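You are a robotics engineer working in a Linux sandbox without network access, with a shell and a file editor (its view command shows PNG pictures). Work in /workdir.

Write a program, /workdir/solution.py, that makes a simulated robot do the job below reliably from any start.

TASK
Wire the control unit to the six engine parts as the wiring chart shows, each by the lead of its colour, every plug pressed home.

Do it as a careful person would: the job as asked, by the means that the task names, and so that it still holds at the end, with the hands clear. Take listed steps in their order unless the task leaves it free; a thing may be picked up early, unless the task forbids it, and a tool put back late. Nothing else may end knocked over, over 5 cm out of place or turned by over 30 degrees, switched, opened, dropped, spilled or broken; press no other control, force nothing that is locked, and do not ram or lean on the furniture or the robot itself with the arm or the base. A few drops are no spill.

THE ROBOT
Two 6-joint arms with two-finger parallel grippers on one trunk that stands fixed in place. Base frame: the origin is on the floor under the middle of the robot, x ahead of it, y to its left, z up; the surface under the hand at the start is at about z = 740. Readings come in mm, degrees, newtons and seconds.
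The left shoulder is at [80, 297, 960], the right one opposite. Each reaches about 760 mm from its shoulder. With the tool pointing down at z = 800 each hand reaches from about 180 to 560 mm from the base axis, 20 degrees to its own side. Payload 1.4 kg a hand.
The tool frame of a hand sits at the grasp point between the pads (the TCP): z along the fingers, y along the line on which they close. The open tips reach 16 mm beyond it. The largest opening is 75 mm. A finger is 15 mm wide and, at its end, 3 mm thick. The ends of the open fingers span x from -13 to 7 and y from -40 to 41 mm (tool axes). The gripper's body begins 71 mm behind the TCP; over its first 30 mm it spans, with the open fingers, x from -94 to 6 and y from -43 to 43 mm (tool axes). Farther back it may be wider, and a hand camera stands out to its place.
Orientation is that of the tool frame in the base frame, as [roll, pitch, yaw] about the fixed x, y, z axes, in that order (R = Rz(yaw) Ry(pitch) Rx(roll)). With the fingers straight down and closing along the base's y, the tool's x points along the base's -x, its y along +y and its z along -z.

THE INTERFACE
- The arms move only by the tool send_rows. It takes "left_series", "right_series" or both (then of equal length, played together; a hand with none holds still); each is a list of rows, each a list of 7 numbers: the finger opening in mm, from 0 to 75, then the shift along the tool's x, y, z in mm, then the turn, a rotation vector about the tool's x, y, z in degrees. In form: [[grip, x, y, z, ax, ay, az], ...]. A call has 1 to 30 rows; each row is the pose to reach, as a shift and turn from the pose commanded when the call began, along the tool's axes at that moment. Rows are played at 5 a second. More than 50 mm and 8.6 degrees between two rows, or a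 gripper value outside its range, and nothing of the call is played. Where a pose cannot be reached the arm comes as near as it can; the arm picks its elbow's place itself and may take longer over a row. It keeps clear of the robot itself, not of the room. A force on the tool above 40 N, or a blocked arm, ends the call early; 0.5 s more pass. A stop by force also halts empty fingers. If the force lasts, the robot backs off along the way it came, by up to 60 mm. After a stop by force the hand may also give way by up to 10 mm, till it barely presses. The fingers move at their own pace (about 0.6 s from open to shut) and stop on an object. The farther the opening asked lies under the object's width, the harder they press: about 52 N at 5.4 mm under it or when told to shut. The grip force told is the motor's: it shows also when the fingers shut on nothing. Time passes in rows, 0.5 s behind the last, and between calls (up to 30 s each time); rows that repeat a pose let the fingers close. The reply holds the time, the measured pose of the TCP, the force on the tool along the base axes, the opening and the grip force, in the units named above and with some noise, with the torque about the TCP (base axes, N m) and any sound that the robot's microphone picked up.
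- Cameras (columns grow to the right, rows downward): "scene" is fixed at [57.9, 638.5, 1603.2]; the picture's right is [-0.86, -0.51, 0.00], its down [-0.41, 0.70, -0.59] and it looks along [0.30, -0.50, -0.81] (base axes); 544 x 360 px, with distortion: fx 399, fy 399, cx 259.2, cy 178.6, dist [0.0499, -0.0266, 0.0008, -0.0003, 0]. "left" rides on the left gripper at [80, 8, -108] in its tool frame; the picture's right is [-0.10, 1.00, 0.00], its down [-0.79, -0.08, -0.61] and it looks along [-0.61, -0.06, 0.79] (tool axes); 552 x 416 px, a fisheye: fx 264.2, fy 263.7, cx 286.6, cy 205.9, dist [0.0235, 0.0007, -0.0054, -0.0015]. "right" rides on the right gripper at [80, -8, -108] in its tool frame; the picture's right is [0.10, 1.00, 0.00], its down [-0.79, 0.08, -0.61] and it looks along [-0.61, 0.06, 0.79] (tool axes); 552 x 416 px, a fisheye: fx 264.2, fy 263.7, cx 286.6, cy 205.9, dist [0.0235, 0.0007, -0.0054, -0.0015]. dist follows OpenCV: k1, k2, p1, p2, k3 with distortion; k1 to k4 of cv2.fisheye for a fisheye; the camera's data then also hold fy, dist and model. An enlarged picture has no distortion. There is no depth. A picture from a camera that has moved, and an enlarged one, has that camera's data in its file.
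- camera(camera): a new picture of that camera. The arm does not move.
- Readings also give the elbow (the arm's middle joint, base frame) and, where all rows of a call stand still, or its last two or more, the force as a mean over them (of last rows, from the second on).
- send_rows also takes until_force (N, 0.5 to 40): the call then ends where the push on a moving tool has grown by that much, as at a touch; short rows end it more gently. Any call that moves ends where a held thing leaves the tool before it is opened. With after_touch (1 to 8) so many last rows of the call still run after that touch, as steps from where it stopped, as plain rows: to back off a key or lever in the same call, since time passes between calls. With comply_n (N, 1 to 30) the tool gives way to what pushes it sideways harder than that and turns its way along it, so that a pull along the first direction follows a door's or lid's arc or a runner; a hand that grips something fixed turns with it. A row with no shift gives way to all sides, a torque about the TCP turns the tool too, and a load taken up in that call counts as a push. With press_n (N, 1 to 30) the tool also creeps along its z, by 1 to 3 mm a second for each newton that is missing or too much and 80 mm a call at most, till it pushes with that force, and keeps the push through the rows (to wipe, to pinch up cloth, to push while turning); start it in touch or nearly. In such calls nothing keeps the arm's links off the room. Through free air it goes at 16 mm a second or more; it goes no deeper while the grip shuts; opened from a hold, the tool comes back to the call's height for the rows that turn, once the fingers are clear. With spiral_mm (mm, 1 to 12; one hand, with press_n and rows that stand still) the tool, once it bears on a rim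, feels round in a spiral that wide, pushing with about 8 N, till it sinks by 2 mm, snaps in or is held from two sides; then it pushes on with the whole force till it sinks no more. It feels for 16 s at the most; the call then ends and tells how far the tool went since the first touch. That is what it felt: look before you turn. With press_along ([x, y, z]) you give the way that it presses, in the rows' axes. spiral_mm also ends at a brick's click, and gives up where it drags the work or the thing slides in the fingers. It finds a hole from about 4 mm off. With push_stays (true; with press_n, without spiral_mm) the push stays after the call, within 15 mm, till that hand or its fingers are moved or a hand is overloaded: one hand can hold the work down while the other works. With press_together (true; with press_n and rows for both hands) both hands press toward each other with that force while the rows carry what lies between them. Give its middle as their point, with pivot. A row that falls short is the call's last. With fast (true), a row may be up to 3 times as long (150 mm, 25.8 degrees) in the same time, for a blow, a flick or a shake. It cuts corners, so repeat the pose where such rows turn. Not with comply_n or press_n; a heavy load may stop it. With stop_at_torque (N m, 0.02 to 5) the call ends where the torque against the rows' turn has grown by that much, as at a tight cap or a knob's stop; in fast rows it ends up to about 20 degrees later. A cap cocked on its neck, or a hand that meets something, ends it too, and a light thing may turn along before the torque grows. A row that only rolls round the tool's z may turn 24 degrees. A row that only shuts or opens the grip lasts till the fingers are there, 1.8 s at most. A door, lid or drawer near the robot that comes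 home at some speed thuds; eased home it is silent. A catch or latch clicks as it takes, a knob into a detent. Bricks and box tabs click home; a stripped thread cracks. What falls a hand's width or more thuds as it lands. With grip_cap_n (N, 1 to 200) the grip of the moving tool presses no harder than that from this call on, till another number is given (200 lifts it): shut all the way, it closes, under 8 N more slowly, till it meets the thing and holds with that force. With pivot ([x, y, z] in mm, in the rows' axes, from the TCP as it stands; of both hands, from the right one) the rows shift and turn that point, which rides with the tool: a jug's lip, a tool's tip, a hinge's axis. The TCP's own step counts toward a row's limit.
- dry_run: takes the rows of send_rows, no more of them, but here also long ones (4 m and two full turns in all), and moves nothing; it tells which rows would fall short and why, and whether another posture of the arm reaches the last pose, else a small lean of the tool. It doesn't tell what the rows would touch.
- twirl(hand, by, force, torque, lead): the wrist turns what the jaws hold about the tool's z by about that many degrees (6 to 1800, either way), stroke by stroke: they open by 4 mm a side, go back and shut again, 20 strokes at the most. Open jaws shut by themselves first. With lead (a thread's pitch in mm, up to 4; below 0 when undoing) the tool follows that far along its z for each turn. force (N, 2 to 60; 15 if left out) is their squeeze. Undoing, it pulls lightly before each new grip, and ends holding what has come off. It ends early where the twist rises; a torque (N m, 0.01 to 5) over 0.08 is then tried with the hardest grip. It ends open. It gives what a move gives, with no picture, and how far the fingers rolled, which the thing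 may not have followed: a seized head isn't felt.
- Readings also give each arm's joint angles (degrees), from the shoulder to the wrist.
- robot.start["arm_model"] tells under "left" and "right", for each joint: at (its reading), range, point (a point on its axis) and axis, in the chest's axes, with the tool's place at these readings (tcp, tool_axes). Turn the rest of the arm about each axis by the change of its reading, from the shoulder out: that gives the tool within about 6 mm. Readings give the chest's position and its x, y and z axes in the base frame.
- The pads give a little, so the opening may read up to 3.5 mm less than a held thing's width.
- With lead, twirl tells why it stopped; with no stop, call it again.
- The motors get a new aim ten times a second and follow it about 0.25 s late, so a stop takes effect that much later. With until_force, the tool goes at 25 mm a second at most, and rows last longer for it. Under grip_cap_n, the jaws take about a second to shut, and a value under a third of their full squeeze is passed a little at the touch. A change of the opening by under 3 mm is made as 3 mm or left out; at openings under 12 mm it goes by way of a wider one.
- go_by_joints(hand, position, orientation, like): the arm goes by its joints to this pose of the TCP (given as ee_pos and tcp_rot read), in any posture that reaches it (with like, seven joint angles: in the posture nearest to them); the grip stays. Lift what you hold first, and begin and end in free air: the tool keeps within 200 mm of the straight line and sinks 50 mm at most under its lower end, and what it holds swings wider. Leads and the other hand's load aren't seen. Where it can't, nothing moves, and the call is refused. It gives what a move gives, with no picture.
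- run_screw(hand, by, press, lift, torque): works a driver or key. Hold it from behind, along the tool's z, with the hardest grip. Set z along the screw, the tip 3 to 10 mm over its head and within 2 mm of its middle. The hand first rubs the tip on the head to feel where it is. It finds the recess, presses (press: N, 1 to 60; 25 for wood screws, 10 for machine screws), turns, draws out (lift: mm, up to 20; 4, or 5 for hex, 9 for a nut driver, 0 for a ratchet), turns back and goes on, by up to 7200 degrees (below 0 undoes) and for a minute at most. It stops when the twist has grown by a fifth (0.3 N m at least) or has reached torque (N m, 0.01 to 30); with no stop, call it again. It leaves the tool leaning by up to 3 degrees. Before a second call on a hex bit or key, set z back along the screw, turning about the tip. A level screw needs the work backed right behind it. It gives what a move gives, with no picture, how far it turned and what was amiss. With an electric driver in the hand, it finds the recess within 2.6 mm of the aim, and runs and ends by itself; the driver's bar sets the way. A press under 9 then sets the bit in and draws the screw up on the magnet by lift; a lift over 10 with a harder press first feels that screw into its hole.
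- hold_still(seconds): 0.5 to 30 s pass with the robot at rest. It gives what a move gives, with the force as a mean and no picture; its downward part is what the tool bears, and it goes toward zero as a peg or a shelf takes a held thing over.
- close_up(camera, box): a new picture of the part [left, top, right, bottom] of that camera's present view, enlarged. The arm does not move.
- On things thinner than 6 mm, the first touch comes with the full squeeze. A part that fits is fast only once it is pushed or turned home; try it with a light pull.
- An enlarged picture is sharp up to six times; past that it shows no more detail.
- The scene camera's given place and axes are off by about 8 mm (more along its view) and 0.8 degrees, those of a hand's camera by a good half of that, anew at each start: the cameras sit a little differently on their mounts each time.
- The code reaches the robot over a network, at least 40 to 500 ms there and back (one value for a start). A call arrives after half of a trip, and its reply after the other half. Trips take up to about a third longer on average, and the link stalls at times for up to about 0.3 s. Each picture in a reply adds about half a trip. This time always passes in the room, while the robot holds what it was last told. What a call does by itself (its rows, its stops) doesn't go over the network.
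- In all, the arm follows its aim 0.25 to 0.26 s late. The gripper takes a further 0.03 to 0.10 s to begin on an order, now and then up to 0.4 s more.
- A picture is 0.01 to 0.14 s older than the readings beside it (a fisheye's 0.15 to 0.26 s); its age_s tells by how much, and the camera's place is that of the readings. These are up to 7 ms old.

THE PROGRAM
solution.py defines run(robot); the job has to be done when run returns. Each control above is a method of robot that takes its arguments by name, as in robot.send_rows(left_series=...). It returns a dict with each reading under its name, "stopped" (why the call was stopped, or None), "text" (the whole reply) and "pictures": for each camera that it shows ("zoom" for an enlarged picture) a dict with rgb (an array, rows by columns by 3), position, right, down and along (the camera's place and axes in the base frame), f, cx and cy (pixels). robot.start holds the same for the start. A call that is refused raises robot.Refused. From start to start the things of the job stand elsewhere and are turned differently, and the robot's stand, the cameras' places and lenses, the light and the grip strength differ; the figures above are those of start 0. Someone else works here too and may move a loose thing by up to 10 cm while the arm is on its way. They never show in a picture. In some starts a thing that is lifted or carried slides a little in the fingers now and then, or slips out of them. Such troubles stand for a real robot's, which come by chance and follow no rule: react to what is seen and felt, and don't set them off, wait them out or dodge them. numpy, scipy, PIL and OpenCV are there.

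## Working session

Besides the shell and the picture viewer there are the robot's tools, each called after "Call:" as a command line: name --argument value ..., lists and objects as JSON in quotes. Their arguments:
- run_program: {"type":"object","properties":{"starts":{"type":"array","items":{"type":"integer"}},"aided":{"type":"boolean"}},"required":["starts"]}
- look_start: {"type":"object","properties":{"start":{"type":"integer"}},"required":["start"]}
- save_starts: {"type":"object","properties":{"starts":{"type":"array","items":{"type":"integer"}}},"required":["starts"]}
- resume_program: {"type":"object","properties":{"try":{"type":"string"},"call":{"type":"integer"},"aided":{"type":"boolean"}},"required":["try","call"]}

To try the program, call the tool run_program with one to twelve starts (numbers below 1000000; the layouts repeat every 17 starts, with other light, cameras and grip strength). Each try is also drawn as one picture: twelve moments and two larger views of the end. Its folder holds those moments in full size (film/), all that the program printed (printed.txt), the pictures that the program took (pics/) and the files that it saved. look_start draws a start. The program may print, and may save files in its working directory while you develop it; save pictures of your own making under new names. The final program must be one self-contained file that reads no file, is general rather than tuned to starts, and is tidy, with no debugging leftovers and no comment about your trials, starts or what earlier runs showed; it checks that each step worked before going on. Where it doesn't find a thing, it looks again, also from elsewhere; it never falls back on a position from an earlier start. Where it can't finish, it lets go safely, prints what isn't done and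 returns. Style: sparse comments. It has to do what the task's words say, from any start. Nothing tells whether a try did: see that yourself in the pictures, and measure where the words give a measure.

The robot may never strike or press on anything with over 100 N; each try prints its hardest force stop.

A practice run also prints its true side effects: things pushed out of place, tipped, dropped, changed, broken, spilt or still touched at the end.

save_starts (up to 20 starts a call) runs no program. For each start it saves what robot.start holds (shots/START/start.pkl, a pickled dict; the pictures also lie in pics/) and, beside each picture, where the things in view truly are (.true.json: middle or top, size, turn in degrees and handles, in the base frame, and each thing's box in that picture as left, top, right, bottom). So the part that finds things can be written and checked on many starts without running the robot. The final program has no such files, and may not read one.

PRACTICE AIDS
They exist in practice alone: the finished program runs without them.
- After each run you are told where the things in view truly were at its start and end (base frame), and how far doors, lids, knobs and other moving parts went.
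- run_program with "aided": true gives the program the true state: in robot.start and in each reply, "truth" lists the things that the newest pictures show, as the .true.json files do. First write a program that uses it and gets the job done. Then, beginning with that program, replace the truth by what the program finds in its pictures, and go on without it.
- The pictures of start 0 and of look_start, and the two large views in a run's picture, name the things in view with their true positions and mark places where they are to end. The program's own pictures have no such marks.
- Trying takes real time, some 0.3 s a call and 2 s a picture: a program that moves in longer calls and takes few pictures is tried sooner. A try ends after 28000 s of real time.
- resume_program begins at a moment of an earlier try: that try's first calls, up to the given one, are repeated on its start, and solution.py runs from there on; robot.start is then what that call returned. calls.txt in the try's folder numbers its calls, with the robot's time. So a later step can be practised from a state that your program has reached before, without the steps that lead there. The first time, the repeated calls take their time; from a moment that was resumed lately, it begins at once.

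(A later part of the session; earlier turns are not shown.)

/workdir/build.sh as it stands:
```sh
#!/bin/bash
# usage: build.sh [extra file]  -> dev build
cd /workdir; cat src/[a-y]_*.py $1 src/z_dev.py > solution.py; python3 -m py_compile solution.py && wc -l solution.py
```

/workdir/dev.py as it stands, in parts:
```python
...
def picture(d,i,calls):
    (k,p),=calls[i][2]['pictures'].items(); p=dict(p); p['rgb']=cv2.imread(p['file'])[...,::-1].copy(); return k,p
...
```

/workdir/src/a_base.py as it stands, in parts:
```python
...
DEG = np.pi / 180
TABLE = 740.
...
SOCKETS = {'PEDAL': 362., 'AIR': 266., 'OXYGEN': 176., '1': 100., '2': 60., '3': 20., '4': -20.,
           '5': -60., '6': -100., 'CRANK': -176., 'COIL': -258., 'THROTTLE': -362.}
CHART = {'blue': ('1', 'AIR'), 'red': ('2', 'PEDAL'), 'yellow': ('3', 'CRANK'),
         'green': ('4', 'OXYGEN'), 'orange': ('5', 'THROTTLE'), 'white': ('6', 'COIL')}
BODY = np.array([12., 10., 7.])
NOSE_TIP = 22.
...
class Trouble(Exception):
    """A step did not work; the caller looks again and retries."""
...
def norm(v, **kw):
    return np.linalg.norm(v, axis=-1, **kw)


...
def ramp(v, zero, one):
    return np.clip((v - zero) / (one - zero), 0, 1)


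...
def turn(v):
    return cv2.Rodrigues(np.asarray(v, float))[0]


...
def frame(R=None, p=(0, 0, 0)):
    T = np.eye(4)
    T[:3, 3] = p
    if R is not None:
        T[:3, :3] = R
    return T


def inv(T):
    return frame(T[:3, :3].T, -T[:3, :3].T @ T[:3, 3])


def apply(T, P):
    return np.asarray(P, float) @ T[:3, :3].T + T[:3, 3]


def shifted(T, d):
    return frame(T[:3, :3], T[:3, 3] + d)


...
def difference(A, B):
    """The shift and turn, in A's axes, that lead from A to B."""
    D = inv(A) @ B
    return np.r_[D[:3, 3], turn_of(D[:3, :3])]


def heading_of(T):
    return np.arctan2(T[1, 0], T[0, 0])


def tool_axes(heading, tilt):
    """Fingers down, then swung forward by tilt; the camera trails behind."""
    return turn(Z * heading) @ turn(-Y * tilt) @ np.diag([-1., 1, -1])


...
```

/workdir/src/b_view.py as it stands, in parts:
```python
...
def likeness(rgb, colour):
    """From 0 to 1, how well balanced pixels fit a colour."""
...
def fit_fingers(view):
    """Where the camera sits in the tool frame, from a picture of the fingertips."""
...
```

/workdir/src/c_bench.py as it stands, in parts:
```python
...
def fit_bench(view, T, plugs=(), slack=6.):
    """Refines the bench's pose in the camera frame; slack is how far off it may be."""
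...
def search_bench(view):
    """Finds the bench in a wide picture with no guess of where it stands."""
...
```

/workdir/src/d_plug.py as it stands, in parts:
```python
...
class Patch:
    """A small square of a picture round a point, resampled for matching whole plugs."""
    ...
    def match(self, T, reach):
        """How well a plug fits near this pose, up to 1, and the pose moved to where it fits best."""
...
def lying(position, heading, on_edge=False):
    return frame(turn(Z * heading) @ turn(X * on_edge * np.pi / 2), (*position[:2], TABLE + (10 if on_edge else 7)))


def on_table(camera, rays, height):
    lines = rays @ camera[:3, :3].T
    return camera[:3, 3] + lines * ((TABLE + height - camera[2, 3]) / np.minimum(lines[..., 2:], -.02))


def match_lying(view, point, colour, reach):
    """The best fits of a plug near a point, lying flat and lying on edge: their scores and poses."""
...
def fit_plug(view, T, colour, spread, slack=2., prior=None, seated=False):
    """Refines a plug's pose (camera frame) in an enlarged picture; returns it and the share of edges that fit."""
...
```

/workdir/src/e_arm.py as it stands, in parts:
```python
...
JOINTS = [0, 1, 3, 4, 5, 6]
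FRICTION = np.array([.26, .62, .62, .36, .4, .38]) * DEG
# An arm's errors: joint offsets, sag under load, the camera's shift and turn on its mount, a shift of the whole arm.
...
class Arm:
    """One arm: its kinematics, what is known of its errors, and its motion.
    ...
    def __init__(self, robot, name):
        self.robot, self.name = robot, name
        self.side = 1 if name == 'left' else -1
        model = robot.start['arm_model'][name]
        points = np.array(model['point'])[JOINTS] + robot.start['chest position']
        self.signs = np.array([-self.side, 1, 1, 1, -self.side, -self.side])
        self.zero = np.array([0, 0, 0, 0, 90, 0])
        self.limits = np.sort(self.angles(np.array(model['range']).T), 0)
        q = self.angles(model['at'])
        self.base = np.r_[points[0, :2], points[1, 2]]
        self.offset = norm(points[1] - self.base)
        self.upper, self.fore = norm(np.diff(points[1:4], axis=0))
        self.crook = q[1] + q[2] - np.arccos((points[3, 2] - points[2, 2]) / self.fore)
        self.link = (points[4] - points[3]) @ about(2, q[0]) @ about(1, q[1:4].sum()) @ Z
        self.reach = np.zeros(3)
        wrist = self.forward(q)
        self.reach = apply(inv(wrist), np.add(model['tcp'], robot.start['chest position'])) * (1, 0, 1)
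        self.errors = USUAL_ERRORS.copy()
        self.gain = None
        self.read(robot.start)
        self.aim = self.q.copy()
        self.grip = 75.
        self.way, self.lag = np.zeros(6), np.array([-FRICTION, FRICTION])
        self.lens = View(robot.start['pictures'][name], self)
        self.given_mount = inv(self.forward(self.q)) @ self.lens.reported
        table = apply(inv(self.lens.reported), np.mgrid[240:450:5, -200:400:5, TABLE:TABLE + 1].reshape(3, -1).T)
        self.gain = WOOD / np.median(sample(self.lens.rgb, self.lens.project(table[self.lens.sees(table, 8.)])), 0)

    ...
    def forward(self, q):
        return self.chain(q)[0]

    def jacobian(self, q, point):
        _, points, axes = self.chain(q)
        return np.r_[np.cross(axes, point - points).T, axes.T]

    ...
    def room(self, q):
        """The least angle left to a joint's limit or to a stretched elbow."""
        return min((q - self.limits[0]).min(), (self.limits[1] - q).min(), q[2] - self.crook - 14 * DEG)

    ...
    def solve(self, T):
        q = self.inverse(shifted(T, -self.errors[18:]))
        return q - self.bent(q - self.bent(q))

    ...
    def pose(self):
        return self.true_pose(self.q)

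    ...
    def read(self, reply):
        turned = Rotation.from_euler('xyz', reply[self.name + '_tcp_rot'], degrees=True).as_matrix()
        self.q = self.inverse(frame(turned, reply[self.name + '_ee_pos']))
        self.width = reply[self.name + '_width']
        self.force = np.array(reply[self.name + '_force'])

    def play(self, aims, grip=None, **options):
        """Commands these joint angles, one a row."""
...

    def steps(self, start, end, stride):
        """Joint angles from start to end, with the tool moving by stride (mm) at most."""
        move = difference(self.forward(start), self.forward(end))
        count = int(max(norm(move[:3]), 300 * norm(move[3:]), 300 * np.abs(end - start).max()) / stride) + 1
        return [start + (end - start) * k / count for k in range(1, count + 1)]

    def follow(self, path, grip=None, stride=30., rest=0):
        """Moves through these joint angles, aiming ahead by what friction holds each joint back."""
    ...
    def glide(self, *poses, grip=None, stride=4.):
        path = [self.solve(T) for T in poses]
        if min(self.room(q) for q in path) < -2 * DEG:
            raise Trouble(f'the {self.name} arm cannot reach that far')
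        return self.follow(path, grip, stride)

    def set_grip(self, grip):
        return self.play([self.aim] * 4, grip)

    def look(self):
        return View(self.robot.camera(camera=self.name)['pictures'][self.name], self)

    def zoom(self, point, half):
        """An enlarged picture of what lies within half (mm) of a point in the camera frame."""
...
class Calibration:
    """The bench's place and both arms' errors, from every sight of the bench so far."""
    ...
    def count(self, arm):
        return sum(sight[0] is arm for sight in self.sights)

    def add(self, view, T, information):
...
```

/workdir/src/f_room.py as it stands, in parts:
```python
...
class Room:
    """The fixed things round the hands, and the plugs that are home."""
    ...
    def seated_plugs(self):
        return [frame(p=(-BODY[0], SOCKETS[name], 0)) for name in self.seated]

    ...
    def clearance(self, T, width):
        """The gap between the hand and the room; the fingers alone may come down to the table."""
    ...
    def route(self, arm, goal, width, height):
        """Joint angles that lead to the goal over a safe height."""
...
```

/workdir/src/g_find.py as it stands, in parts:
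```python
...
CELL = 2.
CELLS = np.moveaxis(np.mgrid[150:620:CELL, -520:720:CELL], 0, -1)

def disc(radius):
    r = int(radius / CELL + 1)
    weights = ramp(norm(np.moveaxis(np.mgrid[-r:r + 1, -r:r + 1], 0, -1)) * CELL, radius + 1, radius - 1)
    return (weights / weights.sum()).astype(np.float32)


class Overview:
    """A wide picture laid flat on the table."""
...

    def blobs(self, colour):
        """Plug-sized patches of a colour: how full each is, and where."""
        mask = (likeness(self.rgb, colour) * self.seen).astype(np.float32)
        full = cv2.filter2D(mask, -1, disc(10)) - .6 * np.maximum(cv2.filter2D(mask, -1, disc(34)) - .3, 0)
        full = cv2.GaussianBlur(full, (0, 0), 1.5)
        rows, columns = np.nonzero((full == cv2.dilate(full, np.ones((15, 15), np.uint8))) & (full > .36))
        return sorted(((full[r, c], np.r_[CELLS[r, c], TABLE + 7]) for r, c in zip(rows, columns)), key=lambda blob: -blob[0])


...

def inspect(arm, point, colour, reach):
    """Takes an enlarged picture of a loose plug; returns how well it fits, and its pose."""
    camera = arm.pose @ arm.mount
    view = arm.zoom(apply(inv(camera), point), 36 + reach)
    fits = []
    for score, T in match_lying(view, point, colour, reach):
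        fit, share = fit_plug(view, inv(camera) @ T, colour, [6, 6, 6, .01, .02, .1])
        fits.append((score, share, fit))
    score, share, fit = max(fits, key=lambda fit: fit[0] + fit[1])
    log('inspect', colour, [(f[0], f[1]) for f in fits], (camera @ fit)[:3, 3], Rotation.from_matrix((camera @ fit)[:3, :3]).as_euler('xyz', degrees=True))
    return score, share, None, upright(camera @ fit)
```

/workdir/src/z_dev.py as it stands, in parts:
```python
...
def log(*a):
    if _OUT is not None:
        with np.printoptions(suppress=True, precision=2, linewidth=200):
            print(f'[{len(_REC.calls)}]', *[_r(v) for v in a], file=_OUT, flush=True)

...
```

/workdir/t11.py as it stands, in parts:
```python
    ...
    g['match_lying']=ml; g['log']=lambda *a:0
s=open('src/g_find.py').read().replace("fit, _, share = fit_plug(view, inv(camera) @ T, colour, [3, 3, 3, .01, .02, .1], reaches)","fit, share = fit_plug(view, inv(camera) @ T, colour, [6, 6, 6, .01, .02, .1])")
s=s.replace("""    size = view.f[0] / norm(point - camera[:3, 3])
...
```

View /workdir/v/m.png

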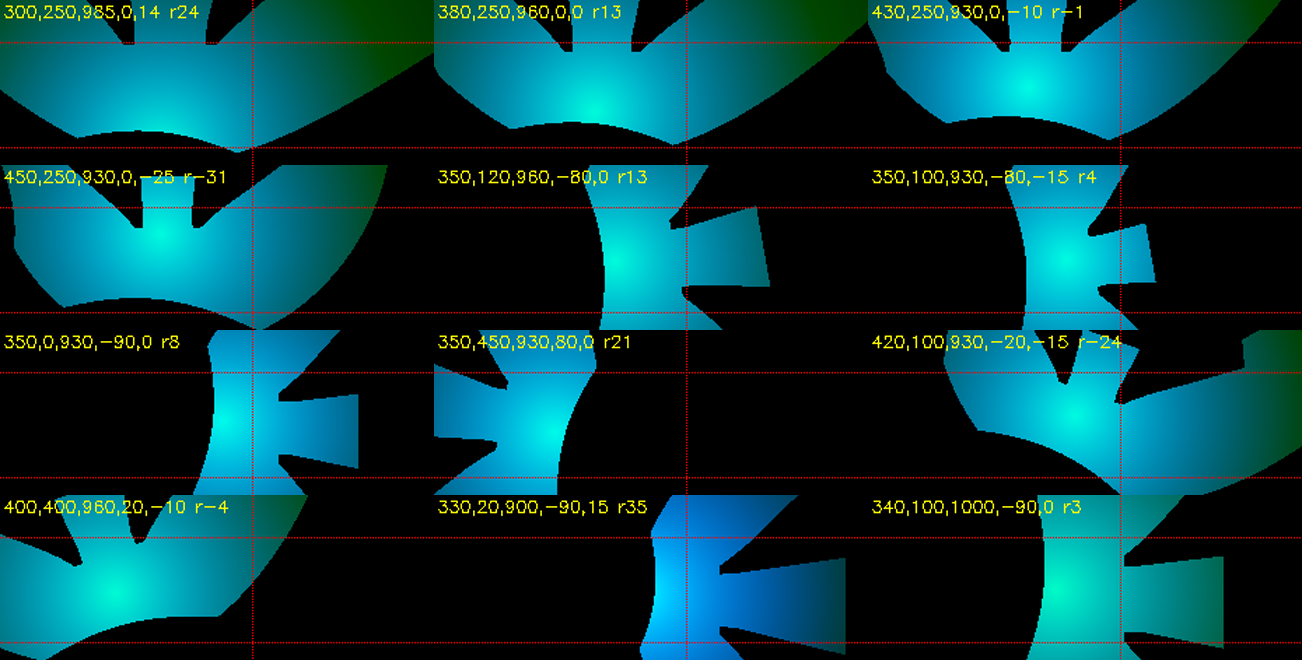

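```bash
cd /workdir; python3 - <<'E'
import re
s=open('src/e_arm.py').read()
s=s.replace("""FRICTION = np.array""","""STIFFNESS = np.array([80, 80, 80, 10, 10, 10]) * 1000.
FRICTION = np.array""")
s=s.replace("""        self.grip = 75.
""","""        self.grip, self.synced = 75., False
""")
s=s.replace("""                self.aim = self.q.copy()
                raise Trouble""","""                self.aim, self.synced = self.q.copy(), False
                raise Trouble""")
s=s.replace("""    def steps(self, start""","""    def sync(self):
        \"\"\"Rows count from the commanded pose, so after a stop it is set anew, in free air.\"\"\"
        T = self.forward(self.q)
        turned = Rotation.from_matrix(T[:3, :3]).as_euler('xyz', degrees=True)
        q = self.q
        reply = self.robot.go_by_joints(hand=self.name, position=T[:3, 3].tolist(), orientation=turned.tolist(), like=self.readings)
        self.read(reply)
        log('sync', (q - self.q) / DEG, reply['text'].split('chest axes')[1][40:])
        self.aim, self.synced = q, not reply['stopped']

    def steps(self, start""")
s=s.replace("""        self.force = np.array(reply[self.name + '_force'])
""","""        self.force = np.array(reply[self.name + '_force'])
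        self.readings = [float(angle) for angle in reply[self.name + '_joint angles']]
""")
s=s.replace("""    def set_grip(self""","""    def leaning(self, q, point, force):
        \"\"\"The aim at which the soft joints, standing at q, press a point of the tool with this force.\"\"\"
        return q + self.jacobian(q, apply(self.forward(q), point))[:3].T @ force / STIFFNESS

    def set_grip(self""")
open('src/e_arm.py','w').write(s)
s=open('src/g_find.py').read()
i=s.index('def inspect')
s=s[:i]+'''class Plug:
    """A loose plug as seen in an enlarged picture."""

    def __init__(self, arm, point, colour, reach):
        camera = arm.pose @ arm.mount
        self.colour, self.view = colour, arm.zoom(apply(inv(camera), point), 36 + reach)
        fits = []
        for on_edge, (score, T) in enumerate(match_lying(self.view, point, colour, reach)):
            fit, share = fit_plug(self.view, inv(camera) @ T, colour, [6, 6, 6, .01, .02, .1])
            fits.append((score, share, on_edge, camera @ fit))
        self.score, self.share, self.on_edge, fit = max(fits, key=lambda fit: fit[0] + fit[1])
        self.pose = lying(on_table(camera, apply(inv(camera), fit[:3, 3]), 10 if self.on_edge else 7), heading_of(fit))
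        self.place = self.pose[:3, 3]
        self.found = self.score > .25 and self.share > .4
        log('inspect', colour, [(f[0], f[1]) for f in fits], fit[:3, 3], Rotation.from_matrix(fit[:3, :3]).as_euler('xyz', degrees=True))
'''
open('src/g_find.py','w').write(s)
E
cat > src/h_plan.py <<'E'


# ---------------------------------------------------------------- choosing grasps

OPENING = 34.
NOSE = X * 20
CABLE_REACH = 390.


def grasp_of(tilt, reverse=False, lean=0., along=-1.5):
    """The tool's pose in the frame of a plug that lies on the table."""
    R = turn(X * lean) @ tool_axes(np.pi * reverse, tilt)
    tips = np.array([(x, y, 16) for x in (7, -4.3) for y in (-OPENING / 2, OPENING / 2)]) @ R.T
    middle = R @ (0, 0, 9.)
    return frame(R, (along - middle[0], -middle[1], 1.2 - BODY[2] - tips[:, 2].min()))


class Grasp:
    def __init__(self, tilt, reverse, lean):
        self.reverse = reverse
        self.tool = grasp_of(tilt * DEG, reverse, lean * DEG)
        self.held = inv(shifted(grasp_of(tilt * DEG, reverse), Z * abs(lean) / 6))
        self.cost = abs(tilt - 31) / 8 + abs(lean) / 8
        self.name = tilt, reverse, lean


GRASPS = sorted((Grasp(tilt, reverse, lean) for tilt in (31, 38, 23, 12) for reverse in (False, True) for lean in (0, 10, -10, 20, -20)),
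                key=lambda grasp: grasp.cost)


class Planner:
    def __init__(self, room, arms):
        self.room, self.arms = room, arms

    def free_sockets(self, colour):
        return [name for name in CHART[colour] if name not in self.room.seated]

    def reaches(self, arm, T, margin=4.):
        return min(arm.room(arm.solve(shifted(T, Z * rise))) for rise in (0, 45)) > margin * DEG

    def serves(self, arm, name, held):
        """Whether the arm can press a plug held like this into that socket."""
        T = self.room.socket(name) @ inv(held)
        q = arm.solve(T)
        pressing = arm.leaning(q, apply(held, NOSE), self.room.bench[:3, 0] * 33)
        return arm.room(q) > 6 * DEG and arm.room(pressing) > -4 * DEG and self.room.clearance(T, OPENING) > 1

    def options(self, plug):
        """Ways to take a plug: their cost, the arm, the grasp and the socket, or None to lay it down anew."""
        for arm in self.arms:
            for grasp in GRASPS:
                T = plug.pose @ grasp.tool
                if not self.reaches(arm, T):
                    continue
                gap = self.room.clearance(T, OPENING)
                if gap < 2:
                    continue
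                cost = grasp.cost + 3 * ramp(gap, 10, 2) + 2 * ramp(arm.room(arm.solve(T)), 15 * DEG, 0)
                for name in self.free_sockets(plug.colour):
                    if not grasp.reverse and self.serves(arm, name, grasp.held):
                        socket = self.room.socket(name)
                        stretch = ramp(arm.room(arm.solve(socket @ inv(grasp.held))), 25 * DEG, 0)
                        yield cost + norm(socket[:3, 3] - plug.place) / 300 + 2 * stretch, arm, grasp, name
                yield cost + 10 + grasp.reverse, arm, grasp, None

    def resting_place(self, arm, plug, held, clear):
        """Where this arm should lay a plug so that it can be taken straight to a socket; clear gives the room at a place."""
        usual, bench = GRASPS[0], self.room.bench
        servers = [other for other in self.arms if any(self.serves(other, name, grasp.held) for grasp in GRASPS[:8]
                                                       for name in self.free_sockets(plug.colour) if not grasp.reverse)]
        anchors = [apply(bench, (-60, SOCKETS[name], 0)) for name in CHART[plug.colour] if name in self.room.seated]
        goal = np.mean([self.room.socket(name)[:3, 3] for name in self.free_sockets(plug.colour)], 0)
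        choices = []
        for place in apply(bench, np.mgrid[-215:-80:15, -450:451:15, 0:1].reshape(3, -1).T):
            cost = 4 * ramp(clear(place), 40, 12) + norm(place - plug.place) / 400 + norm(place - goal) / 400
            choices += [(cost + abs(heading) / 40, lying(place, heading * DEG)) for heading in (0, 25, -25, 50, -50, 80, -80)]
        for _, T in sorted(choices, key=lambda choice: choice[0]):
            if (all(norm(apply(T, -40 * X) - anchor) < CABLE_REACH - 60 for anchor in anchors) and self.reaches(arm, T @ inv(held))
                    and any(all(self.reaches(other, T @ frame(turn(Z * swing * DEG)) @ usual.tool) for swing in (0, 30, -30)) for other in servers)
                    and self.room.clearance(T @ inv(held), OPENING) > 10):
                return T
        raise Trouble(f'no place to lay the {plug.colour} plug')
E
cat > src/j_job.py <<'E'


# ---------------------------------------------------------------- the job

class Job:
    def __init__(self, robot):
        self.robot = robot
        self.arms = [Arm(robot, name) for name in ('left', 'right')]
        self.calibration = Calibration(self.arms)
        self.room = Room(self.calibration)
        self.planner = Planner(self.room, self.arms)
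        self.parked, self.active = set(), None
        self.places = {colour: [] for colour in CHART}
        self.clutter = np.zeros(CELLS.shape[:2], np.float32)
        self.failures = {colour: 0 for colour in CHART}
        self.tried = []

    def travel(self, arm, goal, grip=None, height=85.):
        for other in self.arms:
            if other is not arm and other not in self.parked:
                self.park(other)
        self.parked.discard(arm)
        self.active = arm
        if arm.room(arm.solve(goal)) < 0:
            raise Trouble(f'the {arm.name} arm cannot reach that far')
        arm.follow(self.room.route(arm, goal, max(arm.width, grip or 0), height), grip, rest=1)
        if not arm.synced and goal[2, 3] > TABLE + 120:
            arm.sync()

    def park(self, arm):
        goal = frame(tool_axes(25 * DEG * arm.side, 12 * DEG), (290, 440 * arm.side, 1010))
        arm.follow(self.room.route(arm, goal, arm.width, 150))
        self.parked.add(arm)

    def sight(self, arm, slack):
        view = arm.look()
        if not self.calibration.count(arm):
            T, information, share = search_bench(view) or (None, None, 0)
        else:
            T = fit_bench(view, inv(view.pose) @ self.room.bench, self.room.seated_plugs(), slack)[0]
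            T, information, share = fit_bench(view, T, self.room.seated_plugs(), 4)
        if share > .45:
            if self.room.bench is not None: log('sight', share, difference(self.room.bench, view.pose @ T) / (1, 1, 1, DEG, DEG, DEG))
            self.calibration.add(view, T, information)
        return share

    def calibrate(self, arm):
        s = arm.side
        self.travel(arm, frame(tool_axes(0, 38 * DEG), (350, 50 + 100 * s, 945)), 75)
        self.sight(arm, 20)
        place, share = fit_fingers(arm.zoom(apply(inv(arm.mount), (0, 0, 5)), 55))
        self.calibration.fingers[arm] = place
        for p, heading, tilt, slack in (((-180, 200 * s, 150), 0, 42, 20), ((-130, -30 * s, 120), 45, 40, 12), ((-130, 30 * s, 120), -45, 40, 8), ((-100, 110 * s, 180), 0, 15, 8)):
            p = apply(self.room.bench, p) - Y * (self.room.bench[1, 3] - 150 * s) * .5
            self.travel(arm, frame(tool_axes(heading * DEG, tilt * DEG), p))
            self.sight(arm, slack)

    def overview(self, y, back=235.):
        """Looks down on the table round this y and notes where the plugs seem to be."""
        arm = self.active if y * self.active.side > -70 else self.arms[y < 0]
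        self.travel(arm, frame(tool_axes(0, 14 * DEG), (self.room.bench[0, 3] - back, y, 990)), 75)
        over = Overview(arm.look(), self.room)
        self.clutter[over.seen] = 1 - likeness(over.rgb, 'wood')[over.seen]
        for colour in CHART:
            unseen = [blob for blob in self.places[colour] if not over.shows(blob[1])]
            self.places[colour] = sorted(unseen + over.blobs(colour), key=lambda blob: -blob[0])
        return arm, over

    def locate(self, colour):
        """The loose plugs of a colour."""
        wanted, plugs = len(self.planner.free_sockets(colour)), []
        ends = [self.room.socket(name)[1, 3] for name in CHART[colour] if name in self.room.seated]
        guess = np.mean([blob[1][1] for blob in self.places[colour][:wanted]] or ends or [100])
        for shift, back in ((0, 235), (None, 200), (-220, 235), (220, 235), (-440, 200), (440, 200)):
            others = [blob[1][1] for blob in self.places[colour] if all(norm(blob[1] - plug.place) > 20 for plug in plugs)]
            arm, over = self.overview(np.clip(guess + shift if shift is not None else (others or [guess])[0], -400, 520), back)
            blobs = [blob for blob in over.blobs(colour) if all(norm(blob[1] - plug.place) > 20 for plug in plugs)]
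            log('blobs', colour, blobs[:4])
            for full, point in blobs[:wanted + 1]:
                if len(plugs) < wanted and norm(point - over.view.pose[:3, 3]) < 480:
                    plug = Plug(arm, point, colour, 12)
                    if plug.found and all(norm(plug.place - other.place) > 15 for other in plugs):
                        plugs.append(plug)
            if len(plugs) == wanted or plugs and shift is None:
                break
        if not plugs:
            raise Trouble(f'no loose {colour} plug in sight')
        return plugs

    def clear_around(self, place):
        row, column = ((place[:2] - CELLS[0, 0]) / CELL).astype(int).clip(0, np.array(CELLS.shape[:2]) - 1)
        return self.gaps[row, column]

    def pick(self, arm, plug, grasp):
        """Takes a plug; returns its pose in the tool frame."""
        self.travel(arm, shifted(plug.pose @ grasp.tool, Z * 45), OPENING)
        for rise, reach in ((18, 12), (0, 6)):
            plug = Plug(arm, plug.place, plug.colour, reach)
            if not plug.found:
                raise Trouble(f'the {plug.colour} plug is no longer there')
            goal = shifted(plug.pose @ grasp.tool, Z * rise)
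            arm.glide(goal, stride=7 if rise else 4)
        log('down', difference(plug.pose, arm.pose @ inv(grasp.tool)) / (1, 1, 1, DEG, DEG, DEG), arm.force)
        arm.set_grip(0)
        log('grip', arm.width)
        if not 17.5 < arm.width < 20.3:
            raise Trouble(f'the {plug.colour} plug is not held squarely')
        arm.glide(shifted(goal, Z * 40), stride=7)
        return self.held(arm, arm.zoom(apply(inv(arm.mount), grasp.held[:3, 3]), 40), plug.colour, grasp.held)

    def held(self, arm, view, colour, held):
        T = inv(arm.mount) @ held
        score, start = Patch(view, T[:3, 3], colour).match(T, 6)
        fit, share = fit_plug(view, start, colour, [8, .7, 8, .02, .1, .02], 2, T)
        log('held', score, share, difference(T, fit) / (1, 1, 1, DEG, DEG, DEG))
        return arm.mount @ fit

    def lay_down(self, arm, plug, held):
        self.gaps = CELL * cv2.distanceTransform((cv2.blur(self.clutter, (2, 2)) < .6).astype(np.uint8), cv2.DIST_L2, 3)
        T = self.planner.resting_place(arm, plug, held, self.clear_around)
        log('lay', T[:3, 3], heading_of(T) / DEG)
        goal = T @ inv(held)
        self.travel(arm, shifted(goal, Z * 30), height=65)
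        arm.glide(shifted(goal, Z * .5), stride=6)
        self.let_go(arm)
        self.places[plug.colour] = [(1., T[:3, 3])]

    def let_go(self, arm):
        arm.set_grip(OPENING)
        arm.glide(shifted(arm.pose, Z * 45 - X * 12), stride=7)

    def measure(self, arm, colour, name, held, socket):
        """The plug's pose in the tool frame and the socket's place, from one enlarged picture."""
        camera, mouth = arm.pose @ arm.mount, frame(p=Y * SOCKETS[name])
        view = arm.zoom((apply(inv(camera) @ socket, Z * 4) + apply(inv(arm.mount), held[:3, 3])) / 2, 42)
        held = self.held(arm, view, colour, held)
        bench = socket @ inv(mouth)
        T, _, share = fit_bench(view, inv(camera) @ bench, self.room.seated_plugs() + [inv(bench) @ arm.pose @ held], 2.5)
        log('bench', share, difference(socket, camera @ T @ mouth) / (1, 1, 1, DEG, DEG, DEG))
        socket = frame(socket[:3, :3], (camera @ T @ mouth)[:3, 3])
        error = difference(socket, arm.pose @ held @ frame(p=X * NOSE_TIP))
        log('nose', error / (1, 1, 1, DEG, DEG, DEG), arm.force)
        return held, socket, error

    def press(self, arm, held, forces):
        """Presses along the socket with these forces, one a row."""
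        q, way = arm.q.copy(), self.room.bench[:3, 0]
        aims = [arm.leaning(q, apply(held, NOSE), way * force) for force in forces]
        before = arm.pose
        reply = arm.play(arm.steps(arm.aim, aims[0], 30) + aims[1:])
        log('press', max(forces), arm.pose[:3, 3] - before[:3, 3], arm.force, reply.get('heard'))
        return reply

    def insert(self, arm, colour, name, held):
        self.travel(arm, self.room.socket(name, 55) @ inv(held))
        self.sight(arm, 5)
        socket = self.room.bench @ frame(p=Y * SOCKETS[name])

        def advance(gap, stride):
            arm.glide(socket @ frame(p=-X * (NOSE_TIP + gap)) @ inv(held), stride=stride)

        for attempt in range(5):
            for gap in (24, 12, 4) if not attempt else (10, 4):
                held, socket, error = self.measure(arm, colour, name, held, socket)
                advance(gap, 3)
            held, socket, error = self.measure(arm, colour, name, held, socket)
            if np.abs(error[1:3]).max() < 1.6:
                advance(-1, 2)
                self.press(arm, held, [1, 2, 3, 4, 5, 5])
                held, socket, error = self.measure(arm, colour, name, held, socket)
                if np.abs(error[1:3]).max() < 1.3 and error[0] > 1.5:
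                    top = min(28 + 2 * attempt, 34)
                    reply = self.press(arm, held, np.r_[np.linspace(7, top, 7), [top] * 3, np.linspace(top, 0, 8)[1:], -1, -2, -2, -1, 0])
                    held, socket, error = self.measure(arm, colour, name, held, socket)
                    if 'snap' in str(reply.get('heard')):
                        self.room.seated[name] = colour
                        self.let_go(arm)
                        return
                self.press(arm, held, [3, 1, 0])
            advance(20, 5)
        raise Trouble(f'the {colour} plug does not go into {name}')

    def advance(self, colour):
        options = []
        for plug in self.locate(colour):
            for cost, arm, grasp, name in self.planner.options(plug):
                repeats = sum(norm(place - plug.place) < 15 and (1 + (a is arm and g is grasp)) for place, a, g in self.tried)
                options.append((cost + 2 * repeats, plug, arm, grasp, name))
        if not options:
            raise Trouble(f'no way to take the {colour} plug')
        cost, plug, arm, grasp, name = min(options, key=lambda option: option[0])
        log('PLAN', colour, plug.place, heading_of(plug.pose) / DEG, arm.name, grasp.name, name, cost)
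        self.tried.append((plug.place, arm, grasp))
        held = self.pick(arm, plug, grasp)
        if name is None:
            self.lay_down(arm, plug, held)
        else:
            self.insert(arm, colour, name, held)
            log('SEATED', name)

    def recover(self):
        arm = self.active
        if arm.grip == 0 and arm.pose[2, 3] > TABLE + 30 and arm.width > 3:
            T = arm.pose
            if apply(inv(self.room.bench), T[:3, 3])[0] > -90:
                T = shifted(T, -X * 70)
                arm.glide(T, stride=7)
            arm.glide(shifted(T, Z * (TABLE + 22 - T[2, 3])), stride=7)
        if arm.pose[2, 3] < TABLE + 100:
            self.let_go(arm)

    def work(self):
        for arm in self.arms[::-1]:
            self.calibrate(arm)
        log('BENCH', self.room.bench[:3, 3])
        for y in (320, 0):
            self.overview(y)
        order = sorted(CHART, key=lambda colour: -np.mean([blob[1][0] for blob in self.places[colour][:2]] or [0]))
        log('order', order)
        for _ in range(40):
            left = [colour for colour in order if self.planner.free_sockets(colour) and self.failures[colour] < 4]
            if not left:
                break
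            colour = min(left, key=lambda colour: self.failures[colour] // 2)
            try:
                self.advance(colour)
            except Trouble as trouble:
                log('TROUBLE', trouble)
                self.failures[colour] += 1
                self.recover()
        for arm in self.arms:
            self.park(arm)
        print('seated', len(self.room.seated), self.failures)


def run(robot):
    Job(robot).work()
E
python3 - <<'E'
s=open('/workdir/src/g_find.py').read()
s=s.replace('''    def blobs(self''','''    def shows(self, place):
        return self.seen[cell_of(place)]

    def blobs(self''')
s=s.replace('''def disc(''','''def cell_of(place):
    return tuple(((place[:2] - CELLS[0, 0]) / CELL).astype(int).clip(0, np.array(CELLS.shape[:2]) - 1))


def disc(''')
open('/workdir/src/g_find.py','w').write(s)
s=open('/workdir/src/j_job.py').read()
s=s.replace('''        row, column = ((place[:2] - CELLS[0, 0]) / CELL).astype(int).clip(0, np.array(CELLS.shape[:2]) - 1)
        return self.gaps[row, column]''','''        return self.gaps[cell_of(place)]''').replace("self.arms[y < 0]","self.arms[int(y < 0)]")
open('/workdir/src/j_job.py','w').write(s)
E
./build.sh
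```

```text
1350 solution.py
```

Call:
run_program --starts '[0]'

```text
start 0: the program ran to its end; ended at 1791 s after 1137 calls; force stops 0; side effects: none; picture: runs/016_start0/film.png
truly, at the start (base frame, mm): blue lead middle [372.0, -159.0, 743.0]; blue plug middle [356.0, -31.0, 747.0], turned -3.0 degrees; blue plug middle [402.0, -33.0, 747.0], turned -3.0 degrees; red lead middle [444.0, 46.0, 743.0]; red plug middle [372.0, 155.0, 747.0], turned 23.0 degrees; red plug middle [414.0, 173.0, 747.0], turned 23.0 degrees; yellow lead middle [289.0, -153.0, 743.0]; yellow plug middle [265.0, -25.0, 747.0], turned 0.0 degrees; yellow plug middle [311.0, -25.0, 747.0], turned 0.0 degrees; green lead middle [248.0, 459.0, 743.0]; green plug middle [246.0, 329.0, 747.0], turned -171.0 degrees; green plug middle [291.0, 336.0, 747.0], turned -171.0 degrees; orange lead middle [279.0, 235.0, 743.0]; orange plug middle [258.0, 128.0, 747.0], turned 170.0 degrees; orange plug middle [304.0, 120.0, 747.0], turned 170.0 degrees; white lead middle [377.0, 429.0, 743.0]
truly, at the end (base frame, mm): blue lead middle [403.0, 89.0, 747.0]; blue plug middle [269.0, 8.0, 747.0], turned 106.0 degrees; blue plug middle [349.0, 233.0, 750.0], turned -8.0 degrees; red lead middle [345.0, 74.0, 760.0]; red plug middle [352.0, 196.0, 749.0], turned -44.0 degrees; red plug middle [312.0, 172.0, 747.0], turned 29.0 degrees; yellow lead middle [257.0, -72.0, 744.0]; yellow plug middle [362.0, 9.0, 747.0], turned -57.0 degrees; yellow plug middle [375.0, -30.0, 747.0], turned -74.0 degrees; green lead middle [269.0, 343.0, 744.0]; green plug middle [377.0, 316.0, 757.0], turned -86.0 degrees; green plug middle [404.0, 315.0, 747.0], turned -99.0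 degrees; orange lead middle [219.0, 130.0, 676.0]; orange plug middle [192.0, 126.0, 482.0], turned 172.0 degrees; orange plug middle [373.0, 86.0, 750.0], turned -104.0 degrees; white lead middle [331.0, 24.0, 754.0]
seated 1 {'blue': 4, 'red': 4, 'yellow': 4, 'green': 4, 'orange': 4, 'white': 4}
```

```bash
cd /workdir; d=$(ls -dt runs/* | head -1); echo $d; grep -v "held\|bench \|inspect\|blobs\|sight\|nose" $d/out.txt | cut -c1-170 | head -150
```

```text
runs/016_start0
[3] sync [ 0.04 -0.13  0.08 -0.14 -0.04 -0.14] 0, 0.0, 1.0]]
[16] sync [ 0.01  0.01 -0.05  0.04  0.01  0.01] 0, 0.0, 1.0]]
[26] BENCH [487.19 143.64 786.  ]
[30] order (white red blue yellow orange green)
[34] PLAN white [383.63 304.27 747.  ] -75.1 left (31 False 0) 6 0.93
[39] down [-0.8  -4.23 -1.45 -0.76  0.06  0.15] [-1.3 -0.9  2.7]
[40] grip 18.9
[53] press 5 [ 6.17 -1.14  2.12] [-4.6  0.8 -0.6] None
[55] press 3 [-2.1  -0.62 -1.49] [-2.1  0.9 -0.1] None
[63] press 5 [ 4.68 -0.06  2.1 ] [-3.5  1.  -1.8] None
[65] TROUBLE the left arm stopped short: stopped in row 11 (left hand): the arm was blocked; the commanded pose is now the measured one
[71] sync [ 0.09 -0.    0.   -0.    0.12  0.09] 0, 0.0, 1.0]]
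stops so far: 1
[76] PLAN white [429.84  40.03 747.  ] -20.22 left (31 False 0) 6 0.2
[81] down [ 0.01 -0.18  1.18  0.11 -0.01 -0.36] [-0.6  1.2  1.5]
[82] grip 19.2
[95] press 5 [3.29 0.83 1.4 ] [-3.3 -0.5  0.8] None
[97] press 28.0 [ 4.77 -0.75 -0.58] [ 3.2 -1.7 -1. ] None
[99] press 3 [-0.2 -0.4 -0.4] [0.3 0.3 0.2] None
[107] press 5 [ 3.4   3.13 -0.1 ] [-2.7  0.1 -1.1] None
[109] press 3 [-1.39 -0.11 -0.7 ] [-2.7  2.6 -0.7] None
[117] press 5 [3.8  3.33 0.49] [-4.4  0.7  1.3] None
[119] press 3 [-1.09 -0.11 -0.6 ] [ 0.  -1.6  2.1] None
[127] press 5 [4.   3.43 0.89] [-3.3 -0.1 -1.3] None
[129] press 3 [-1.19  0.09 -1.  ] [-2.6  1.  -1.6] None
[136] TROUBLE the white plug does not go into 6
[144] PLAN red [367.74 161.15 747.  ] 115.32 right (31 False 0) None 10.0
[150] down [-0.83  0.74 -0.06  0.37 -0.07  0.01] [-2.  -2.9  1.1]
[151] grip 18.9
[153] lay [347.25 112.87 747.  ] 0.0
[162] PLAN red [347.97 122.23 747.  ] 40.0 left (31 False 0) 2 0.52
[167] down [-3.72  6.32 -1.16  0.9   1.14  0.03] [-2.2  1.2  3.6]
[168] grip 19.2
[205] press 5 [ 7.82 -1.14  2.84] [-4.6  0.2  0.3] None
[207] press 3 [-1.39 -0.31 -0.4 ] [ 1.3 -0.1 -0.1] None
[208] TROUBLE the red plug does not go into 2
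[216] PLAN red [416.64 191.04 747.  ] 55.47 left (31 False 0) 2 0.24
[221] down [ 0.23  0.32  0.12 -0.06  0.17  0.06] [-1.   0.3  1.3]
[222] grip 18.9
[235] press 5 [ 4.55 -0.57  1.92] [-5.5  0.3  0.2] None
[237] press 3 [-1.59 -0.71 -0.5 ] [-0.2  0.  -0.3] None
[257] press 5 [ 4.94 -0.66  2.24] [-4.7  0.2 -1.5] None
[259] press 3 [-1.09 -0.41 -0.8 ] [ 0.3 -0.3  0.4] None
[266] TROUBLE the red plug does not go into 2
[274] PLAN blue [354.12  17.52 747.  ] 106.54 right (31 False 0) None 10.0
[280] down [ 0.72 -2.56  8.03 -0.15 -0.74 -0.08] [-0.2 -1.2  6.6]
[281] grip 18.6
[283] lay [392.63 142.8  747.  ] 0.0
[292] PLAN blue [389.71 135.5  747.  ] 78.13 left (23 False 0) 1 2.44
[297] down [-0.61 -0.3  -0.13 -0.12  0.12 -0.03] [1.  0.4 1.3]
[298] grip 18.9
[311] press 5 [ 4.84 -0.67  1.35] [-5.   0.7 -0.1] None
[313] TROUBLE the left arm stopped short: stopped in row 8 (left hand): the arm was blocked; the commanded pose is now the measured one
[319] sync [-0.02 -0.05  0.09 -0.18 -0.01  0.02] 0, 0.0, 1.0]]
stops so far: 2
[322] PLAN blue [411.99 240.1  747.  ] 44.39 left (31 False 0) 1 0.25
[326] TROUBLE the blue plug is no longer there
[332] PLAN yellow [306.71 -22.57 747.  ] 94.76 right (31 False 0) CRANK 0.58
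[338] down [-7.81 -2.34 -0.85  0.44  0.76 -0.7 ] [ 0.  -1.9  7.2]
[339] grip 18.9
[375] TROUBLE the yellow plug does not go into CRANK
[383] PLAN yellow [368.66 -25.64 747.  ] 52.58 right (31 False 0) CRANK 0.38
[388] down [-1.19 -0.9  -1.26  0.18  0.36 -0.23] [ 0.4 -0.2  3.1]
[389] grip 18.9
[402] press 5 [ 4.41 -4.53  0.46] [-7.6 -1.3  1.9] None
[404] press 3 [-1.54 -0.68 -1.72] [-2.3  1.   1.4] None
[412] press 5 [ 5.49 -4.84 -0.76] [-7.2 -1.2  0.5] None
[414] press 3 [-1.28 -2.85 -2.27] [-1.3  2.7  0.5] None
[422] press 5 [ 5.58 -5.72  0.05] [-7.8  0.   0.4] None
[424] press 3 [-1.48 -2.85 -2.28] [-0.4  0.7  0.9] None
[437] TROUBLE the yellow plug does not go into CRANK
[452] PLAN orange [306.81 119.44 747.  ] -99.5 left (31 False 0) 5 0.59
[454] TROUBLE the orange plug is no longer there
[466] PLAN orange [306.62 119.27 747.  ] -99.58 left (38 False 0) 5 3.47
[468] TROUBLE the orange plug is no longer there
[474] PLAN green [288.88 340.55 747.  ] -81.87 left (31 False 0) OXYGEN 1.06
[479] down [-0.56 -0.3   0.42 -0.34 -0.01  0.18] [ 0.3 -0.3  1.2]
[480] grip 18.9
[493] press 5 [5.33 0.32 1.84] [-3.6  0.5 -0.5] None
[495] press 3 [-1.88 -0.21 -1.01] [-2.2  0.6  0.8] None
[503] press 5 [ 4.74 -0.69  1.54] [-6.7 -0.4 -1.8] None
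[505] press 3 [-1.48 -0.21 -0.61] [-2.6 -0.5  1.1] None
[513] press 5 [5.03 0.63 2.15] [-1.9  0.5  0.2] None
[515] press 3 [-1.28 -0.41 -1.2 ] [0.1 1.  0.3] None
[523] press 5 [4.54 0.62 1.64] [-3.2  0.9 -2.1] None
[525] press 3 [-0.99  0.6  -0.31] [-0.2 -0.3  0.5] None
[533] press 5 [4.55 0.32 2.12] [-4.7  0.7  0.5] None
[535] press 3 [-1.68  1.2  -0.61] [-3.9 -0.6  1.4] None
[536] TROUBLE the green plug does not go into OXYGEN
[544] PLAN green [371.63 318.62 747.  ] -53.84 left (31 False 0) OXYGEN 0.37
[549] down [ 1.7  -1.76 -0.04 -0.46 -0.68 -0.64] [-1.3  0.8  3.1]
[550] grip 18.9
[563] press 5 [3.75 0.12 1.63] [-5.   0.7 -2.5] None
[565] press 3 [-1.38 -0.11 -0.61] [-0.3  0.7  0.4] None
[573] press 5 [3.94 0.82 2.32] [-3.8  0.2 -0.5] None
[575] press 3 [-1.28  0.09 -0.71] [ 1.3 -0.1 -0.4] None
[583] press 5 [4.94 0.22 2.22] [-4.3 -0.5 -2. ] None
[585] press 3 [-1.08  0.6  -0.51] [0.7 0.  0. ] None
[593] press 5 [3.75 0.72 2.12] [-5.6 -0.2 -1. ] None
[595] press 3 [-2.17 -0.11 -1.61] [-3.2  0.   0.7] None
[603] press 5 [3.85 0.42 1.92] [-5.9 -0.1 -0.7] None
[605] press 3 [-1.48 -0.01 -0.81] [-2.   0.4  0.2] None
[606] TROUBLE the green plug does not go into OXYGEN
[614] PLAN white [376.33  39.7  747.  ] -34.26 left (31 False 0) 6 0.36
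[619] down [-0.63  0.75  0.79  0.16 -0.13 -0.06] [-0.1  0.2  2.1]
[620] grip 18.9
[651] press 5 [ 5.96 -2.23  2.33] [-3.6  0.   1. ] None
[653] press 3 [-2.19  0.58 -2.  ] [-2.7  1.5  0.6] None
[661] press 5 [ 6.96 -0.32  2.02] [-5.7  0.4 -0.9] None
[663] press 3 [-1.69 -0.12 -0.41] [-1.5  0.9  0.1] None
[664] TROUBLE the white plug does not go into 6
[676] PLAN white [388.36  44.01 747.  ] -21.25 right (31 False 0) 6 2.32
[681] down [ 0.28 -0.69  2.94 -0.04 -0.29  0.34] [-3.4 -5.   4.1]
[682] grip 18.9
[695] press 5 [ 4.53 -2.07  0.2 ] [-8.8 -2.6  1.7] None
[697] press 28.0 [ 6.06  1.71 -0.64] [-1.8  0.6  1.2] snap
[700] SEATED 6
[706] PLAN white [432.02 278.79 747.  ] 32.33 left (38 False 0) COIL 2.67
[711] down [-2.12 -2.37 -0.12 -0.23  0.7  -0.39] [0.7 0.3 1.3]
[712] grip 18.9
[737] press 5 [8.51 4.17 1.67] [-4.8  1.7 -0.8] None
[739] press 3 [-3.    2.17 -2.5 ] [-4.1  7.8 -0.7] None
[752] TROUBLE the white plug does not go into COIL
[760] PLAN red [414.02 167.63 747.  ] 59.4 left (31 False 0) 2 0.27
[762] TROUBLE the red plug is no longer there
[768] PLAN red [395.5  192.39 747.  ] 38.21 left (31 False 0) 2 0.3
[770] TROUBLE the red plug is no longer there
[776] PLAN blue [398.96 232.05 747.  ] 81.49 left (31 False 0) 1 0.34
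[780] TROUBLE the blue plug is no longer there
[786] PLAN blue [398.66 231.95 747.  ] 81.41 left (23 False 0) 1 3.29
[791] down [-0.07  2.36 -2.32  0.25 -0.14  0.06] [-1.2  0.   1.8]
[792] grip 19.2
[817] press 5 [ 3.65 -0.27  1.92] [-4.8 -0.3 -0.4] None
[819] press 3 [-1.29 -1.21 -1.1 ] [ 0.3  0.1 -0.5] None
[832] TROUBLE the blue plug does not go into 1
[840] PLAN yellow [255.96 -12.84 747.  ] 84.57 right (31 False 0) CRANK 0.75
[846] down [-1.29  0.09 -0.27  0.21  0.35  0.36] [ 0.4 -1.4  5.6]
[847] grip 19.2
[860] press 5 [ 6.69 -4.65 -0.21] [-10.9  -3.3   1. ] None
[862] press 3 [-1.16 -1.79 -3.78] [-3.3 -0.8  0.5] None
[870] press 5 [ 6.19 -4.24  0.4 ] [-7.2 -1.7  0.6] None
[872] press 3 [-1.   -3.05 -3.96] [-5.4 -2.8  0.2] None
[880] press 5 [ 6.77 -6.02  0.53] [-6.8 -0.1  1.7] None
[882] press 3 [-1.09 -3.24 -2.08] [-1.9  0.6  0.7] None
[890] press 5 [ 8.15 -6.21  1.06] [-7.2 -1.5 -0.4] None
[892] press 3 [-1.07 -2.86 -2.37] [-4.3 -0.6 -0.7] None
[900] press 5 [ 7.48 -4.93  0.48] [-7.1 -1.5  1.1] None
[902] press 3 [-1.13 -1.19 -2.02] [0.1 2.2 0. ] None
[903] TROUBLE the yellow plug does not go into CRANK
[911] PLAN yellow [417.57 -38.2  747.  ] 11.59 left (31 False 0) CRANK 0.24
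```

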